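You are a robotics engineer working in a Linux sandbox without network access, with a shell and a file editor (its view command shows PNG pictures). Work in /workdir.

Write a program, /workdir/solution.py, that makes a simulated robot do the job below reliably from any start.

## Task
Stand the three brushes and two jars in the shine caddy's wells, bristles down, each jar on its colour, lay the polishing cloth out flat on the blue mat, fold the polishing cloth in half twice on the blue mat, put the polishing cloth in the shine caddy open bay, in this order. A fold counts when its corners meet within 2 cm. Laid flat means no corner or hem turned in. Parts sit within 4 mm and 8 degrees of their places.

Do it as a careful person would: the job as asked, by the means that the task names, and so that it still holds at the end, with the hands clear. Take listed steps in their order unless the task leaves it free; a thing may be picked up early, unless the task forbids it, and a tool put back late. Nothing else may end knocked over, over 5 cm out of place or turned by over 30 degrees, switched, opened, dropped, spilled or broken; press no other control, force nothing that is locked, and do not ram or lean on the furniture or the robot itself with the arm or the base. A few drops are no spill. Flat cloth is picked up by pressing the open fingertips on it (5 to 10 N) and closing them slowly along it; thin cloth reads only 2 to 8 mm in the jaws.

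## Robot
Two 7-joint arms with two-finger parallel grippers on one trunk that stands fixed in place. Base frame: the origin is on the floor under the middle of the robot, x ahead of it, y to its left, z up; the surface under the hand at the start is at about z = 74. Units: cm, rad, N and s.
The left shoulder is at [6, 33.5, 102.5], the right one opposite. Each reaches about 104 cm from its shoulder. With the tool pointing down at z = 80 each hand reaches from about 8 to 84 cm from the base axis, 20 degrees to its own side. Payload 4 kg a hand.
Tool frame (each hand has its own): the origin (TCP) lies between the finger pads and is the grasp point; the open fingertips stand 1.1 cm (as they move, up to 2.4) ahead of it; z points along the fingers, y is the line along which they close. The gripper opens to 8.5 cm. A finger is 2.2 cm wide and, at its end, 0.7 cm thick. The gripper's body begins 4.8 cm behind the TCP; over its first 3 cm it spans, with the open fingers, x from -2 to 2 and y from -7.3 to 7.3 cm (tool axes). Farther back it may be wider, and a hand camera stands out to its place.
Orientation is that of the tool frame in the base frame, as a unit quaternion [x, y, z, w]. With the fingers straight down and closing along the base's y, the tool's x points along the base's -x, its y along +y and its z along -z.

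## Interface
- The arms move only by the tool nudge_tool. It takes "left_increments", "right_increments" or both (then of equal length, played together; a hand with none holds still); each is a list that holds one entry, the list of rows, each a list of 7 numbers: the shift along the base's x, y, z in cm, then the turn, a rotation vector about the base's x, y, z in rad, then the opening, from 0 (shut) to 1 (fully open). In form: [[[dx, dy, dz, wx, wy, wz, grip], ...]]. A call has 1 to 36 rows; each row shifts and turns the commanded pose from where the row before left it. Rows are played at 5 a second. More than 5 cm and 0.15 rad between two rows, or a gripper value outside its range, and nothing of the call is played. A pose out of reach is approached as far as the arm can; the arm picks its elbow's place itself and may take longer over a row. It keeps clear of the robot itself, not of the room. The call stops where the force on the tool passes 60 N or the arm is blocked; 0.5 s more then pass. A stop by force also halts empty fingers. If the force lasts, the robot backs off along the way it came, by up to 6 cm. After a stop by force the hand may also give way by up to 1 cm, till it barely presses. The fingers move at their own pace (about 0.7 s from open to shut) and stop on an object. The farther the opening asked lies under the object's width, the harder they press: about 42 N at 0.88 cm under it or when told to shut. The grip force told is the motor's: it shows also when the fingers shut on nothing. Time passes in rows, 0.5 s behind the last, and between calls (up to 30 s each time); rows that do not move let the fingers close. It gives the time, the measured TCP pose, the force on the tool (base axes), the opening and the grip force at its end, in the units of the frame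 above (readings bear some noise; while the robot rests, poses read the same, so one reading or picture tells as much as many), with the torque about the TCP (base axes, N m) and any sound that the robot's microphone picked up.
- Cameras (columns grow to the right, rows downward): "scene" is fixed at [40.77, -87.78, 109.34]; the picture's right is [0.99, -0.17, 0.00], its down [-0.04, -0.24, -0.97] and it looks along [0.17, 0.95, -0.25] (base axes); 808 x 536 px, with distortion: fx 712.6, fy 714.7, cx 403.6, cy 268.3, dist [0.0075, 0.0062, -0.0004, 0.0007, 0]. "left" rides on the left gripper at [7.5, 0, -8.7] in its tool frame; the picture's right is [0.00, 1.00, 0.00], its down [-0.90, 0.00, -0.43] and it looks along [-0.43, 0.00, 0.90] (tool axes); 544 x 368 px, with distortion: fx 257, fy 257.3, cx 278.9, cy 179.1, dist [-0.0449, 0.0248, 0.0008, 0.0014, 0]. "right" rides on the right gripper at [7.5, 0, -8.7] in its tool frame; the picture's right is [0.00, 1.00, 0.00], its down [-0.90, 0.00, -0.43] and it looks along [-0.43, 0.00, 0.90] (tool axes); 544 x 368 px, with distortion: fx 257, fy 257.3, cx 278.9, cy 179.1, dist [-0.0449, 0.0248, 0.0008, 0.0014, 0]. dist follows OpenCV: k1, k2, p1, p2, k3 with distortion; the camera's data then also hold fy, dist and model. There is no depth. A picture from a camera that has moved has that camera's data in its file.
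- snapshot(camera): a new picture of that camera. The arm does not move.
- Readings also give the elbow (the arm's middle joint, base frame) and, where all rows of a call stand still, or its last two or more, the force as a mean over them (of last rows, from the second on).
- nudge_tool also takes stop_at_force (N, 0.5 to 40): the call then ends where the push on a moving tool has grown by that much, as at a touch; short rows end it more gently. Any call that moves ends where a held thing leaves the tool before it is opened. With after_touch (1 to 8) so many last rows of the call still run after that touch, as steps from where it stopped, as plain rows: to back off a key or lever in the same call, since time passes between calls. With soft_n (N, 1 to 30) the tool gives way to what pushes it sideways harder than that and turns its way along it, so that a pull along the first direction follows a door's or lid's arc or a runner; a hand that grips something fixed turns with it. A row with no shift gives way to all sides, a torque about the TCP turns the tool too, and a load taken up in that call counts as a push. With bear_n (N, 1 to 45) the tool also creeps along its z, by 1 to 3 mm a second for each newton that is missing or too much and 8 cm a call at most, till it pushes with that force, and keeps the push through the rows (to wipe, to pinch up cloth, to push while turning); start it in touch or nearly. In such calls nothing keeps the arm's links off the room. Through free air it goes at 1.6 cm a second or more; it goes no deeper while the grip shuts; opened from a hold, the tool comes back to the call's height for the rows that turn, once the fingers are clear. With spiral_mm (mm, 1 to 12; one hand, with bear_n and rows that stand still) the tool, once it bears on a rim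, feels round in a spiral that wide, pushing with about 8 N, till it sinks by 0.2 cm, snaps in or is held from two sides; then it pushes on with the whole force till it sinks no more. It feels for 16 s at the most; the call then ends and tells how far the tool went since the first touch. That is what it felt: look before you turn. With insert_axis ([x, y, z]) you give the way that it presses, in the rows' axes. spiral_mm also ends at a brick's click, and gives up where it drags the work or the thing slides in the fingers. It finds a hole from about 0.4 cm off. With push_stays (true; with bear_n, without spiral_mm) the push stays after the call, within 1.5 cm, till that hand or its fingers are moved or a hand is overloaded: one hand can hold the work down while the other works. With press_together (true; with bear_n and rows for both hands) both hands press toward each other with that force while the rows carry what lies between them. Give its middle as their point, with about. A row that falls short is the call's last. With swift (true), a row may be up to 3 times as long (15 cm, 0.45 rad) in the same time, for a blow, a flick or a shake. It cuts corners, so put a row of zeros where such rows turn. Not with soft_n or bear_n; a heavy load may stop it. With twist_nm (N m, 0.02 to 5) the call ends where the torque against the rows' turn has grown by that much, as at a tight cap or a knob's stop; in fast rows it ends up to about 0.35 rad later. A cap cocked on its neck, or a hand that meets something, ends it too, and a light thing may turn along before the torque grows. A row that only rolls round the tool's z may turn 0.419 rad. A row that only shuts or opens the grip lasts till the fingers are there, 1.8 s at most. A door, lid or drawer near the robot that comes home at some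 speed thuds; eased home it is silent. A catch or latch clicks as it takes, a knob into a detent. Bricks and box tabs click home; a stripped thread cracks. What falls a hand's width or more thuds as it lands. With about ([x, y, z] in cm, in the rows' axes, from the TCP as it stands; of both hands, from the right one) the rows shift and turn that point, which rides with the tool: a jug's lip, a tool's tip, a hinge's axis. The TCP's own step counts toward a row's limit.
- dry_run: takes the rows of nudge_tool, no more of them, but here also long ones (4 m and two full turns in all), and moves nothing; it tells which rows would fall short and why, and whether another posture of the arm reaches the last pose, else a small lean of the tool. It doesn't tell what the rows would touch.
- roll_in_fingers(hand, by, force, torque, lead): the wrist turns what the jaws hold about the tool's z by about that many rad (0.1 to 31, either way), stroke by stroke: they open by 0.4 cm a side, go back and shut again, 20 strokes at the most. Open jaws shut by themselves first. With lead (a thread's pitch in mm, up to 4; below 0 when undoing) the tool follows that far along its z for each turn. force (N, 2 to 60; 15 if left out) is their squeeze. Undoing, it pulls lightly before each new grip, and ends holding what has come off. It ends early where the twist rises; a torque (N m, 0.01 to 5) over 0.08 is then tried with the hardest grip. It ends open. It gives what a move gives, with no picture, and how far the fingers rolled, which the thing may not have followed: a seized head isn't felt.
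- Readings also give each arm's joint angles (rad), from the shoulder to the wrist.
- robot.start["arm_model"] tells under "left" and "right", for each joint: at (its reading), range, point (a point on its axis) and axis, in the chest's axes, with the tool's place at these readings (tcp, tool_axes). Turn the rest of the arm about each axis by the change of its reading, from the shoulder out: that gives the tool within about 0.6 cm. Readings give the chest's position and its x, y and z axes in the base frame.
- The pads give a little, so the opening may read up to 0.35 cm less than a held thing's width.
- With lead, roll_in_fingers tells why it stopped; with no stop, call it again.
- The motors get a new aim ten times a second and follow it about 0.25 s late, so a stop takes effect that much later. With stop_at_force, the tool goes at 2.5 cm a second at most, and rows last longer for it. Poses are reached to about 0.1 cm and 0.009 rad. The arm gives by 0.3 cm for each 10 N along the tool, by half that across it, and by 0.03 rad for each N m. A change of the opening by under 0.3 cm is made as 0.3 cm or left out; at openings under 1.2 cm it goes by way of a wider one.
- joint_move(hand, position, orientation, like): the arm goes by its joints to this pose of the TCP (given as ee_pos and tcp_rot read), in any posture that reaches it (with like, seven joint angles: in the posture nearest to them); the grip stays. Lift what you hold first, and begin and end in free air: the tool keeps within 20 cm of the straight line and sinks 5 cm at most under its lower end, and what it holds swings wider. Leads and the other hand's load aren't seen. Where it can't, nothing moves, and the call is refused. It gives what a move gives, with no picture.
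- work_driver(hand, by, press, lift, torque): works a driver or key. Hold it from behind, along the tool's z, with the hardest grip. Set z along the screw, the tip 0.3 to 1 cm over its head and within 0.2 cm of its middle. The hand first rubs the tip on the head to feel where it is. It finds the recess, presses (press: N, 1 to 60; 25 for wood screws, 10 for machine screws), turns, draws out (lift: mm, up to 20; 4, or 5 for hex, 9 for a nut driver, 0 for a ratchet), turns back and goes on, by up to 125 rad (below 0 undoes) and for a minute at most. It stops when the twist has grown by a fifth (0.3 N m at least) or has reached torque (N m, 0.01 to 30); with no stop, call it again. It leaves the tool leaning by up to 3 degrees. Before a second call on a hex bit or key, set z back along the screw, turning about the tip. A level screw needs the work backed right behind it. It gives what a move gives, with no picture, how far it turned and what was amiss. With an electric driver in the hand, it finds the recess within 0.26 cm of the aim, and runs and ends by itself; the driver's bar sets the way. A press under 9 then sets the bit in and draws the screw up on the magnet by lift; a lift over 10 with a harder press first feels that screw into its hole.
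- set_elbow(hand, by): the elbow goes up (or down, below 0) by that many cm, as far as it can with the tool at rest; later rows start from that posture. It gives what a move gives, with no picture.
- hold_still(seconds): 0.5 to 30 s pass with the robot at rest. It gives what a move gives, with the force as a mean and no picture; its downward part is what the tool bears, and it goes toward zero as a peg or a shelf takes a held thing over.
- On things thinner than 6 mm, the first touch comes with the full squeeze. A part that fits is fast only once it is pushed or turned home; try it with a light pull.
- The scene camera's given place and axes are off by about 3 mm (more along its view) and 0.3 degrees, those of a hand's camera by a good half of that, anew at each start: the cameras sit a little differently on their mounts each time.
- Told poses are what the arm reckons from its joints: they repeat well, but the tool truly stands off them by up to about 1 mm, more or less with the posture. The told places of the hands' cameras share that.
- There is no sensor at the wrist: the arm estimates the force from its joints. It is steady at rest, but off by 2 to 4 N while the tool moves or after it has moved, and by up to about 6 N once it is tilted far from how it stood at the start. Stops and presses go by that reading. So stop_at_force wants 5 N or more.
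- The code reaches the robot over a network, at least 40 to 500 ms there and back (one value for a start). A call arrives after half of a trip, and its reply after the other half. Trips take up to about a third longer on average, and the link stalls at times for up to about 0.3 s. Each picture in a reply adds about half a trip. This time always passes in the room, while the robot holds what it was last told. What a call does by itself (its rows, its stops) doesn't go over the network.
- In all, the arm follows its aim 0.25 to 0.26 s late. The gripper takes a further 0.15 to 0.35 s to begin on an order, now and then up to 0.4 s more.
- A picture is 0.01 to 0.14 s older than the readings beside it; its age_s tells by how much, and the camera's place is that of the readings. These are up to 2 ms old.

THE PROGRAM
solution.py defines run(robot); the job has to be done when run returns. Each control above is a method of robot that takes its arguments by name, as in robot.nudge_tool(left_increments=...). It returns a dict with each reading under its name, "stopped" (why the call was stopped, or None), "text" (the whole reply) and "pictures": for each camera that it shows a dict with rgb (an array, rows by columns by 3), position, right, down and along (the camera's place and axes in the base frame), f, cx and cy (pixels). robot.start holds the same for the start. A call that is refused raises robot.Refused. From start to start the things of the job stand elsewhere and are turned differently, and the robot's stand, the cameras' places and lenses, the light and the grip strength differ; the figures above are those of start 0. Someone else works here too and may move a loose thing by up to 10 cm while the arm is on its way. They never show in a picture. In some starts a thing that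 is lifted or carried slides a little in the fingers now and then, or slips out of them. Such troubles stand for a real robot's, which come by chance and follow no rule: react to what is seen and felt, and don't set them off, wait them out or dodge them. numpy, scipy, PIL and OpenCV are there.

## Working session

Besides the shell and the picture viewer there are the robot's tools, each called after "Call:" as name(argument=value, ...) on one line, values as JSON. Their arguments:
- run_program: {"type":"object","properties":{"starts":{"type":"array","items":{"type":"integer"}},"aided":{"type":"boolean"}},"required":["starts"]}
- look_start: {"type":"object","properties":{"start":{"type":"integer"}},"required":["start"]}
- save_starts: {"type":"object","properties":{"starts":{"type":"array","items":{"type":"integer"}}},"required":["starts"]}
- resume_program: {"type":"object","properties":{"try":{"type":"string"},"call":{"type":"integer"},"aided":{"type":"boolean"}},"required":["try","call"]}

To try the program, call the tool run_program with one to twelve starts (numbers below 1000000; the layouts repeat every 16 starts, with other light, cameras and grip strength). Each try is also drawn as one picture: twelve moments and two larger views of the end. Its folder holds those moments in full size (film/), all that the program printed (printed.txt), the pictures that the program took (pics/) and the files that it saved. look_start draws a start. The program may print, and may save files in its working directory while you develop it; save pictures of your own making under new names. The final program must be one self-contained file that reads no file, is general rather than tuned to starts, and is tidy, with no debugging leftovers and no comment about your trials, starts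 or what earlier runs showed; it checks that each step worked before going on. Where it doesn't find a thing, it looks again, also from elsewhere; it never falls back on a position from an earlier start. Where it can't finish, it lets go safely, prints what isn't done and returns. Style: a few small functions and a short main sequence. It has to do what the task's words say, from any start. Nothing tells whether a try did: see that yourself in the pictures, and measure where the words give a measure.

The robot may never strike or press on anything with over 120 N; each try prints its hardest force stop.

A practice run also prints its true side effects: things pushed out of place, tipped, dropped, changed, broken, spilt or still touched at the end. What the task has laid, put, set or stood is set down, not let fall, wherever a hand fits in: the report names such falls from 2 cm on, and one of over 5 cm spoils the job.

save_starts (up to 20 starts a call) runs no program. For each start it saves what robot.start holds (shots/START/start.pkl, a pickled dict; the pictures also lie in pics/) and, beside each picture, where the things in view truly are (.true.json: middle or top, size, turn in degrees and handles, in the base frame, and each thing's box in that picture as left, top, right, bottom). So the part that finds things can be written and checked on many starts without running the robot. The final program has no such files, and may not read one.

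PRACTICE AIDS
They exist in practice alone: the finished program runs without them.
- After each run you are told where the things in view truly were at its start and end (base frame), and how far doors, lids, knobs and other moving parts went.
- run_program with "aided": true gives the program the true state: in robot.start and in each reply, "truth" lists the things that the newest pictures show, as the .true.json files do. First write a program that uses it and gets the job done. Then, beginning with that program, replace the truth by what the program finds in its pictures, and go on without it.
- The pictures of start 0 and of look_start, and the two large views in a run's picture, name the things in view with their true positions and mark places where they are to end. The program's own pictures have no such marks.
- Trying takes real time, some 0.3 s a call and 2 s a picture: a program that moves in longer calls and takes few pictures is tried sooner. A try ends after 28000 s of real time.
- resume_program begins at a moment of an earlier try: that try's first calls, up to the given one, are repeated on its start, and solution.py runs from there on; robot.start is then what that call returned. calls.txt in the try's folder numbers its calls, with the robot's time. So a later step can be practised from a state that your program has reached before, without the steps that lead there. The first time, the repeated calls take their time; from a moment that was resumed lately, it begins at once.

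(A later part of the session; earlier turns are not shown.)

```bash
cd /workdir && cat src/shapes.py src/parts.py
```

```text
# ---------------------------------------------------------------- finding rigid things by their edges
# A pose is (x, y, z of the foot, yaw). An edge point is (u, v, normal u, normal v, lowest and highest height);
# its normal points to the side where the thing's tint is weaker.

def circle(u, v, radius, low, high, sign=1):
    return [[*([u, v] + radius * heading(a)), *(sign * heading(a)), low, high] for a in range(0, 360, 12)]


def oblong(u, v, long, wide, low, high, sign=1):
    across, along = (np.linspace(0.6 - size / 2, size / 2 - 0.6, 6 + int(1.5 * size)) for size in (wide, long))
    return ([[u + s * long / 2, v + t, s * sign, 0, low, high] for s in (1, -1) for t in across]
            + [[u + t, v + s * wide / 2, 0, s * sign, low, high] for s in (1, -1) for t in along])


def leaning(profile, tilt):
    """Edges, seen from above, of a round thing given as (height, radius) that leans along u; and its middle's height."""
    heights = np.linspace(profile[0][0], profile[-1][0], 60)
    rings = [[[*(np.interp(h, *np.transpose(profile)) * heading(a)), h - heights.mean()] for a in range(0, 360, 6)] for h in heights]
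    points = Rotation.from_euler("y", tilt, degrees=True).apply(np.vstack(rings))
    middle, cells = -points[:, 2].min(), np.round(points[:, :2] / 0.05).astype(np.int32) + 120
    mask = np.zeros((240, 240), np.uint8)
    for ring in cells.reshape(60, -1, 2):
        cv2.fillConvexPoly(mask, ring, 1)
    mask = cv2.morphologyEx(mask, cv2.MORPH_CLOSE, disc(3))
    rim = (cv2.findContours(mask, cv2.RETR_EXTERNAL, cv2.CHAIN_APPROX_NONE)[0][0][:, 0] - 120) * 0.05
    edges = []
    for spot, step in zip(rim[::6], (np.roll(rim, -4, 0) - np.roll(rim, 4, 0))[::6]):
        away = np.linalg.norm(points[:, :2] - spot, axis=1)
        near = points[away < away.min() + 0.04, 2] + middle
        edges.append([*spot, *unit([-step[1], step[0]]), near.min(), near.max()])
    return edges, middle


def axes_of(pose):
    return np.array([heading(pose[3]), heading(pose[3] + 90)])


def spot_on(pose, u, v):
    return pose[:2] + np.array([u, v]) @ axes_of(pose)


class Shape:
    """The edges of a thing, and the mix of colour channels in which they show."""

    def __init__(self, tint, edges, contrast, cell, yaws=(0,)):
        self.tint, self.edges = np.array(tint, np.float32), np.array(edges)
        self.contrast, self.cell, self.yaws = contrast, cell, yaws

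    def shade(self, rgb):
        return np.log(rgb.astype(np.float32) + 12) @ self.tint

    def slopes(self, plan):
        """How the tint falls off across a map, with weak edges damped and strong ones levelled."""
        down, across = np.gradient(-cv2.GaussianBlur(self.shade(plan.rgb), (0, 0), 1.0))
        return np.array([across, down]) / (np.hypot(across, down) + self.contrast / 6)

    def search(self, picture, foot, low, high, count=1):
        """The likeliest poses of the thing, standing on the level foot between the corners low and high."""
        heights = np.round(self.edges[:, 4:].sum(1) / self.cell / 10) * self.cell * 5
        plans = {height: Plan(picture, foot + height, low, high, self.cell) for height in set(heights)}
        slopes = {height: self.slopes(plan) for height, plan in plans.items()}
        half = int(np.linalg.norm(self.edges[:, :2], axis=1).max() / self.cell) + 1
        scores = []
        for yaw in self.yaws:
            scores.append(0)
            for height, slope in slopes.items():
                edges, axes = self.edges[heights == height], axes_of([0, 0, 0, yaw])
                column, row = np.round(edges[:, :2] @ axes / self.cell).astype(int).T + half
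                for layer, weights in zip(slope, (edges[:, 2:4] @ axes).T):
                    kernel = np.zeros((2 * half + 1, 2 * half + 1), np.float32)
                    np.add.at(kernel, (row, column), weights)
                    scores[-1] += cv2.filter2D(layer, -1, kernel, borderType=cv2.BORDER_CONSTANT)
        best, turn, xy = np.max(scores, 0), np.argmax(scores, 0), plans[heights[0]].xy
        poses = []
        for _ in range(count):
            cell = np.unravel_index(np.argmax(best), best.shape)
            poses.append(np.array([*xy[cell], foot, self.yaws[turn[cell]]]))
            best[np.linalg.norm(xy - xy[cell], axis=2) < 2] = -np.inf
        return poses

    def fit(self, picture, pose, reach=0.5, level=False):
        """The pose that best explains the edges near a guess, and the share of the edge points that agree."""
        pose = np.array(pose, float)
        for span in (reach, 0.6 * reach, 0.2, 0.15, 0.15):
            arm, normal = self.edges[:, :2] @ axes_of(pose), self.edges[:, 2:4] @ axes_of(pose)
            outward = np.sum((pose[:2] + arm - picture["position"][:2]) * normal, axis=1)
            z = pose[2] + np.where(outward < 0, self.edges[:, 4], self.edges[:, 5])
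            steps = np.arange(-span - 0.1, span + 0.101, 0.02)
            xy = (pose[:2] + arm)[:, None] + steps[:, None] * normal[:, None]
            shade = cv2.GaussianBlur(self.shade(sample(picture, np.dstack([xy, 0 * xy[..., 0] + z[:, None]]))), (9, 1), 2)
            drop = shade[:, :-10] - shade[:, 10:]
            offset, weight = steps[5 + np.argmax(drop, 1)], np.clip(drop.max(1) / self.contrast, 0, 1)
            rates = np.column_stack([normal, outward / (picture["position"][2] - z) * (not level), np.radians(
                arm[:, 0] * normal[:, 1] - arm[:, 1] * normal[:, 0]) * (len(self.yaws) > 1)])
            change = least_squares(lambda d: np.r_[weight * (rates @ d - offset), 0.1 * d], np.zeros(4),
                                   loss="cauchy", f_scale=span / 4).x
            pose += change
        return pose, np.mean((weight > 0.5) & (np.abs(rates @ change - offset) < 0.09))

    def find(self, picture, feet, middle, count=1, half=(27, 20)):
        """Fitted poses with their agreement, the best first and no two at one place."""
        low, high = np.subtract(middle[:2], half), np.add(middle[:2], half)
        fits = [self.fit(picture, pose, 3 * self.cell) for foot in feet for pose in self.search(picture, foot, low, high, count)]
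        found = []
        for pose, agreement in sorted(fits, key=lambda fit: -fit[1]):
            if all(np.linalg.norm(pose[:2] - other[:2]) > 2.5 for other, _ in found):
                found.append((pose, agreement))
        return found


JAR_WELLS, DAUBER_WELLS, BRUSH_SLOT = [(7.4, 5.6), (14.6, 5.6)], [(14.6, -0.2), (7.4, -0.2)], (11.0, -6.0)
BAY_MIDDLE, BAY_LONG, BAY_WIDE = -6.65, 21.3, 16.8
CADDY_HEIGHT, CADDY_FLOOR = 2.8, 0.8

CADDY = Shape([1, 0, -0.6], oblong(0, 0, 36, 18.2, 2.8, 2.8) + oblong(*BRUSH_SLOT, 10.2, 3.8, 2.8, 2.8, -1)
              + sum((circle(*well, 2.5, 2.8, 2.8, -1) for well in JAR_WELLS), [])
              + sum((circle(*well, 1.6, 2.8, 2.8, -1) for well in DAUBER_WELLS), []), 0.1, 0.3, range(-90, 91, 2))
JAR = Shape([0, 1, 0], circle(0, 0, 1.93, 4.2, 4.2) + circle(0, 0, 1.68, 4.2, 4.2, -1), 0.08, 0.08)
DAUBER = Shape([0, 1, 0], circle(0, 0, 1.5, 1.5, 2.6) + circle(0, 0, 0.87, 7.0, 7.0), 0.1, 0.1)
BRUSH = Shape([1, -2, 1], oblong(0, 0, 10, 3.6, 2.2, 3.5), 0.15, 0.2, range(-90, 90, 4))


def tipped_shapes(tint, profile, tilts, contrast):
    """(shape, tilt, height of the middle) of a round thing at each of the tilts."""
    outlines = [leaning(profile, tilt) for tilt in tilts]
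    return [(Shape(tint, edges, contrast, 0.2, range(-180, 180, 12) if tilt % 180 else (0,)), tilt, middle)
            for tilt, (edges, middle) in zip(tilts, outlines)]


TIPPED_JARS = tipped_shapes([0, 0, -1], [(0, 2.4), (4.2, 2.4)], (40, 90, 180), 0.3)
TIPPED_DAUBERS = tipped_shapes([0, 1, 0], [(1.45, 1.5), (2.7, 1.5), (3.3, 0.75), (6.4, 0.78), (7.1, 0.87), (7.6, 0.7), (7.8, 0.3)],
                               (25, 50, 75, 98), 0.1)


# ---------------------------------------------------------------- standing the parts in the caddy

Part = namedtuple("Part", "name shape tipped height discs radius width grip sure")
JAR_PART = Part("jar", JAR, TIPPED_JARS, 4.2, [0], 2.4, 4.8, 4.6, 0.7)
BRUSH_PART = Part("shine brush", BRUSH, [], 4.0, [-3.4, 0, 3.4], 2.0, 3.6, 4.6, 0.55)
DAUBER_PART = Part("dauber brush", DAUBER, TIPPED_DAUBERS, 7.8, [0], 1.5, 1.75, 7.2, 0.58)
GRIP_LEAN = 35
HOVER = TABLE + 12.5


def look_down(arms, spot, z, yaw=0, lean=25, gap=OPEN):
    """A picture by the right hand from straight above the spot."""
    turn = aim(yaw, lean)
    arms.move({"right": (at(arms.place["right"], max(arms.place["right"][2], HOVER)),)},
              {"right": (at(spot[:2] - turn.apply(CAMERA)[:2], z), turn, gap)}, rest=1)
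    return arms.look("right")


def view_caddy(arms, near=None):
    """The caddy's pose and a picture from above it."""
    for spot in [near] * (near is not None) + list(np.array([(69.0, -22), (66, -36), (66, -6)])):
        picture = look_down(arms, spot, TABLE + 24)
        caddy, agreement = CADDY.find(picture, [TABLE], spot, half=(30, 30))[0]
        if np.linalg.norm(caddy[:2] - spot[:2]) > 4 and agreement > 0.3:
            picture = look_down(arms, caddy, TABLE + 24)
            caddy, agreement = CADDY.fit(picture, caddy, 0.8)
        print("## caddy", caddy, round(agreement, 2))
        if agreement > 0.35:
            return caddy, picture
    raise Failed("the caddy was not found")


def centre_camera(arms, caddy):
    """Corrects the right camera's sideways place so that it sees the jaws on either side of the TCP."""
    picture, turn = look_down(arms, spot_on(caddy, 16, 0), TABLE + 20, caddy[3], gap=3), arms.turn["right"]
    across, edges = np.arange(0.7, 2.3, 0.01), []
    for side in (1, -1):
        grid = [[x, side * y, tip_ahead(3) - 0.1] for x in np.arange(-0.7, 0.8, 0.1) for y in across]
        shade = np.log(sample(picture, (arms.tcp("right") + turn.apply(grid)).reshape(15, -1, 3))[..., 0] + 12.0).mean(0)
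        edges.append(side * across[5 + np.argmax(shade[:-10] - shade[10:])])
    print("## jaws", edges)
    arms.camera_shift["right"] -= np.mean(edges)


def views_around(arms, caddy, picture):
    """The picture in hand, then pictures from other places around the caddy."""
    yield picture
    for shift in ((6, 10), (6, -10), (-12, 8), (-12, -8)):
        yield look_down(arms, caddy[:2] + shift, TABLE + 24)


def redness(picture, spot, z):
    colours = sample(picture, [[at(spot[:2] + 1.3 * heading(a), z) for a in range(0, 360, 10)]])[0] + 4.0
    return np.percentile(colours[:, 0] / colours[:, 2], 70)


def place_of(caddy, well):
    """The pose of a part that stands in the well."""
    return np.array([*spot_on(caddy, *well), caddy[2] + CADDY_FLOOR, caddy[3]])


def apart(pose, others, distance):
    return all(np.linalg.norm(pose[:2] - other[:2]) > distance for other in others)


def upright_parts(picture, caddy, part, seated):
    """Poses of the parts of one kind that stand upright outside the wells given as seated."""
    found = part.shape.find(picture, caddy[2] + np.array([0.5, CADDY_HEIGHT]), caddy, 4)
    print("##  ", part.name, [(pose.round(1).tolist(), round(agreement, 2)) for pose, agreement in found[:3]])
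    return [pose for pose, agreement in found
            if agreement > part.sure and apart(pose, [place_of(caddy, well) for well in seated], 2.0)]


def is_seated(picture, caddy, part, well):
    pose, agreement = part.shape.fit(picture, place_of(caddy, well), 0.3, level=True)
    print("## seated?", part.name, pose - place_of(caddy, well), round(agreement, 2))
    return agreement > 0.75 * part.sure and np.linalg.norm(pose[:2] - spot_on(caddy, *well)) < 0.35


def grip_part(arms, part, place, turn, gap):
    """Comes down on the place with open fingers and shuts them."""
    arms.move({"right": (at(place, max(HOVER, place[2] + 3)), turn, gap)})
    if not arms.move({"right": (place,)}, step=0.6, stop_at_force=6) and arms.tcp("right")[2] > place[2] + 0.8:
        raise Failed(f"the fingers met something on their way to the {part.name}")
    arms.move({"right": (None, None, 0)}, rest=1)
    print("## width", arms.width("right"))
    if arms.width("right") < part.width - 0.7:
        raise Failed(f"the {part.name} was missed")


def take_part(arms, part, pose, yaw):
    """Looks at an upright part from close by and grips it."""
    gap = part.width + 1.8
    pose, agreement = part.shape.fit(look_down(arms, pose, HOVER, yaw, GRIP_LEAN, gap + 1), pose, 0.8)
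    print("## close", pose, round(agreement, 2), true_pose(arms, pose))
    if agreement < 0.7 * part.sure:
        raise Failed(f"the {part.name} has been moved")
    grip_part(arms, part, pose[:3] + part.grip * UP, aim(pose[3] if part is BRUSH_PART else yaw, GRIP_LEAN), gap)


def bring(arms, part, *legs, **options):
    """A move after which the right hand must still hold the part."""
    arms.move(*({"right": leg} for leg in legs), **options)
    if arms.width("right") < 0.3 * part.width or "left the tool" in arms.reading["text"]:
        raise Failed(f"the {part.name} slipped out of the fingers")


def carry_level(part, pose, caddy, well, others):
    """The lowest level for the part's foot at which it clears the caddy and the other parts on its way."""
    corner = spot_on(caddy, 1, well[1])
    way = np.vstack([np.linspace(pose[:2], corner, 20), np.linspace(corner, spot_on(caddy, *well), 10)])
    way = np.vstack([way + u * heading(caddy[3]) for u in part.discs])
    tops = [place[2] + other.height + 0.8 for other, place in others for u in other.discs
            if np.linalg.norm(way - spot_on(place, u, 0), axis=1).min() < part.radius + other.radius + 0.7]
    return max([caddy[2] + CADDY_HEIGHT + 1.4, pose[2] + 1.5] + tops)


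def sight_well(arms, part, caddy, well, z):
    """Holds the part short of its well; the poses of the caddy and of the part as one picture shows them."""
    for _ in range(3):
        bring(arms, part, (at(spot_on(caddy, 1, well[1]), z), aim(caddy[3], GRIP_LEAN)), ease=True, rest=1, step=3)
        picture = arms.look("right")
        seen, agreement = CADDY.fit(picture, caddy, 0.6)
        if agreement > 0.3:
            break
        caddy = CADDY.find(picture, [TABLE], caddy, half=(30, 30))[0][0]
    else:
        raise Failed("the wells are not in sight")
    held, part_seen = np.array([*arms.tcp("right") - part.grip * UP, caddy[3]]), 0
    if part is not DAUBER_PART:
        held, part_seen = part.shape.fit(picture, held, 0.6)
    print("## held", held, round(part_seen, 2), true_pose(arms, held), "caddy", round(agreement, 2), true_pose(arms, seen, 1))
    return seen, held


def seat_part(arms, part, caddy, well, level):
    """Carries the held part over its well, lines it up by sight and lowers it in; True if it went in."""
    z = level + part.grip
    bring(arms, part, (at(arms.place["right"], z),), ease=True, step=1.5)
    caddy, held = sight_well(arms, part, caddy, well, z)
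    goal = place_of(caddy, well)[:3] + arms.place["right"] - held[:3]
    turn = aim(angles(arms.turn["right"])[0] + (caddy[3] - held[3]) * (part is BRUSH_PART), GRIP_LEAN)
    bring(arms, part, (at(goal, z), turn), (goal + 3.2 * UP,), ease=True, step=3)
    bring(arms, part, (goal - 0.5 * UP,), step=0.25, stop_at_force=6)
    print("## lowered", arms.tcp("right") - goal, arms.force("right"))
    if arms.tcp("right")[2] > goal[2] + 1.3:
        bring(arms, part, (), rest=1, bear_n=8, spiral_mm=4, insert_axis=[0, 0, -1])
        print("## spiral", arms.tcp("right") - goal, arms.force("right"))
    return arms.tcp("right")[2] < goal[2] + 1.3


def set_in_bay(arms, part, caddy, others, turn):
    """Lowers the held part on to the freest spot of the bay."""
    def room(spot):
        return min([9] + [np.linalg.norm(spot_on(caddy, *spot) - spot_on(pose, u, 0)) for other, pose in others for u in other.discs])
    spot = spot_on(caddy, *max([(u, v) for u in (-10.5, -7, -3.5) for v in (0, -3.5, 3.5)], key=room))
    bring(arms, part, (at(arms.place["right"], HOVER + 1),), (at(spot, HOVER + 1), turn), ease=True, step=3)
    bring(arms, part, (at(spot, caddy[2] + CADDY_FLOOR + 0.5),), step=0.4, stop_at_force=5)


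def release_part(arms):
    if arms.gap["right"] == 0:
        arms.move({"right": (None, None, min(arms.width("right") + 1.3, OPEN))}, rest=1)
    arms.move({"right": (at(arms.place["right"], max(arms.place["right"][2], HOVER)),)}, step=2)


def find_tipped(picture, caddy, part, middle, half, taken):
    """(agreement, pose, tilt, height of the middle) of what looks most like a part that has tipped over."""
    wells = [place_of(caddy, well) for well in JAR_WELLS]
    return max([(0, None, 0, 0)] + [(agreement, pose, tilt, height) for shape, tilt, height in part.tipped
                for pose, agreement in shape.find(picture, [caddy[2] + CADDY_FLOOR], middle, 4, half)
                if apart(pose, taken, 3) and apart(pose, wells, 1.5)], key=lambda found: found[0])


def stand_up(arms, part, caddy, pose, others):
    """Grips a tipped part across its axis, turns it upright as far as the arm allows and sets it in the bay."""
    agreement, pose, tilt, height = find_tipped(look_down(arms, pose, HOVER + 3), caddy, part, pose, (9, 9), [p for _, p in others])
    print("## tipped", agreement, pose, tilt, height, truth(arms, part.name))
    if agreement < 0.5:
        raise Failed(f"the {part.name} is not to be made out")
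    yaw = wrap(pose[3], 180)
    by = min(tilt, 98) * (1 if abs(wrap(pose[3])) <= 90 or part is JAR_PART and tilt >= 90 else -1)
    lean = np.clip(20 - by / 2, -22, 60)
    place = at(pose, max(pose[2] + height, caddy[2] + CADDY_FLOOR + 2.3))
    if not reaches("right", at(place, HOVER), aim(yaw, lean)):
        lean, by = GRIP_LEAN, 0
    grip_part(arms, part, place, aim(yaw, lean), part.width + 2.2)
    set_in_bay(arms, part, caddy, others, aim(0, lean + by))


def next_step(arms, caddy, picture, jobs, seated):
    """Seats the first part that stands ready, else stands one up that has tipped over."""
    todo = [(part, well) for part, well in jobs if well not in seated]
    for picture in views_around(arms, caddy, picture):
        loose = [(part, pose) for part in {part.name: part for part, _ in todo}.values()
                 for pose in upright_parts(picture, caddy, part, seated)]
        others = loose + [(part, place_of(caddy, well)) for part, well in jobs if well in seated]
        for part, well in todo:
            poses = [pose for kind, pose in loose if kind is part and (part is not JAR_PART or
                     (redness(picture, pose, pose[2] + part.height) > 1.3) == (well == jobs[-2][1]))]
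            if poses:
                pose = min(poses, key=lambda pose: pose[1])
                others = [other for other in others if other[1] is not pose]
                level = max(carry_level(part, pose, caddy, well, others), (caddy[2] + 7) * (len(loose) < len(todo)))
                take_part(arms, part, pose, caddy[3])
                if seat_part(arms, part, caddy, well, level):
                    return seated.append(well)
                return set_in_bay(arms, part, caddy, others, arms.turn["right"])
        for part, _ in todo:
            agreement, pose = find_tipped(picture, caddy, part, caddy, (27, 20), [pose for _, pose in others])[:2]
            if agreement > 0.55:
                return stand_up(arms, part, caddy, pose, others)
    raise Failed(f"the {todo[0][0].name} was not found")


def stand_parts(arms):
    """Stands the brushes and jars in their wells, in an order that leaves room for the fingers."""
    caddy, _ = view_caddy(arms)
    centre_camera(arms, caddy)
    caddy, picture = view_caddy(arms, caddy)
    black, brown = sorted(JAR_WELLS, key=lambda well: redness(picture, place_of(caddy, well), caddy[2] + CADDY_FLOOR))
    jobs = [(DAUBER_PART, DAUBER_WELLS[0]), (BRUSH_PART, BRUSH_SLOT), (DAUBER_PART, DAUBER_WELLS[1]),
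            (JAR_PART, brown), (JAR_PART, black)]
    seated = []
    for _ in range(20):
        try:
            next_step(arms, caddy, picture, jobs, seated)
        except Failed as trouble:
            print("## trouble", trouble)
        release_part(arms)
        if len(seated) == len(jobs):
            picture = look_down(arms, spot_on(caddy, 9, 0), TABLE + 20)
            caddy = CADDY.fit(picture, caddy, 0.6)[0]
            seated = [well for part, well in jobs if is_seated(picture, caddy, part, well)]
            if len(seated) == len(jobs):
                return caddy
        caddy, picture = view_caddy(arms, caddy)
    raise Failed("not all parts stand in their wells")
```

```bash
cd /workdir && ls dev runs | tr '\n' ' ' && cat dev/load.py && cp src/cloth.py dev/cloth_v5.py && tail -5 runs/046_start6/calls.txt && grep -n "look" runs/048_start5/log.txt | cut -c1-200
```

```text
dev: base.py cad.py cloth_v1.py cloth_v2.py cloth_v3.py cloth_v4.py data.py dbg.py e1.py e10.py e11.py e12.py e13.py e14.py e15.py e16.py e17.py e18.py e19.py e2.py e20.py e21.py e22.py e3.py e4.py e5.py e6.py e7.py e8.py e9.py feat.py lib.py lk.py load.py p0.py p1.py p2.py p3.py plans.py sel.py t1.py t2.py t_corner.py tipped.json u1.py  runs: 002_start2 003_start2 004_start2 005_start14 005_start3 006_start14 007_start14 008_start12 008_start14 008_start2 008_start3 008_start4 008_start5 009_start12 009_start14 009_start2 009_start3 009_start4 009_start5 010_start1 010_start12 010_start14 010_start3 010_start4 010_start5 011_start4 012_start4 013_start4 014_start4 015_start4 016_start4 017_start4 018_start4 019_start4 020_start4 021_start4 022_start4 023_start4 024_start4 025_start4 026_start4 027_start4 028_start4 029_start4 030_start4 031_start0 031_start1 031_start15 031_start3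 031_start4 031_start5 031_start6 031_start9 032_start9 033_start0 033_start1 033_start10 033_start2 033_start3 033_start5 033_start7 033_start8 034_start1 034_start9 035_start11 035_start12 035_start13 035_start4 036_start4 037_start4 038_start4 039_start4 040_start4 041_start4 042_start4 043_start4 044_start4 045_start4 046_start0 046_start2 046_start3 046_start5 046_start6 046_start9 047_start0 047_start2 047_start3 047_start5 047_start7 047_start9 048_start0 048_start2 048_start3 048_start5 048_start6 048_start8 048_start9 import json,cv2,numpy as np
def load(f):
    f=f[:-4] if f.endswith('.png') else f
    d=json.load(open(f+'.json'))
    p={k:(np.array(v,float) if isinstance(v,list) else v) for k,v in d.items() if not isinstance(v,(dict,str))}
    p['rgb']=cv2.imread(f+'.png')[...,::-1].copy()
    return p
109 232.9 s nudge_tool
110 234.8 s nudge_tool
111 238.8 s nudge_tool
112 239.1 s snapshot
113 239.4 s snapshot
11:## look {} [[69.9, 6.0, 74.2], [72.1, -4.4, 74.2], [86.4, 5.6, 74.2], [83.3, 9.1, 75.0]] open 0.27 top 80.1 edges [10.6 17.4  4.7 13.8]
51:## look {} [[76.0, 0.8, 75.3], [55.5, -8.2, 74.5], [57.6, 15.3, 74.2], [88.5, 5.9, 74.3]] open 0.78 top 78.0 edges [22.4 23.6 32.3 13.5]
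87:## look {} [[84.2, -12.1, 74.4], [55.5, -8.7, 74.2], [54.7, 15.2, 74.3], [85.7, 13.5, 74.3]] open 0.97 top 75.6 edges [28.9 23.9 31.  25.6]
123:## look {} [[58.5, -11.0, 74.2], [87.0, -7.6, 76.0], [88.1, 16.0, 75.7], [56.9, 14.5, 74.2]] open 0.97 top 76.0 edges [28.8 23.6 31.3 25.6]
169:## look {} [[54.5, -8.9, 74.2], [84.1, -5.5, 76.1], [84.4, 18.4, 75.7], [53.8, 15.5, 74.2]] open 0.98 top 76.1 edges [29.9 23.9 30.8 24.4]
210:## look {} [[56.1, -8.8, 74.2], [85.2, -2.8, 76.1], [84.6, 20.0, 75.0], [53.7, 15.4, 74.2]] open 0.96 top 76.1 edges [29.8 22.8 31.3 24.3]
```

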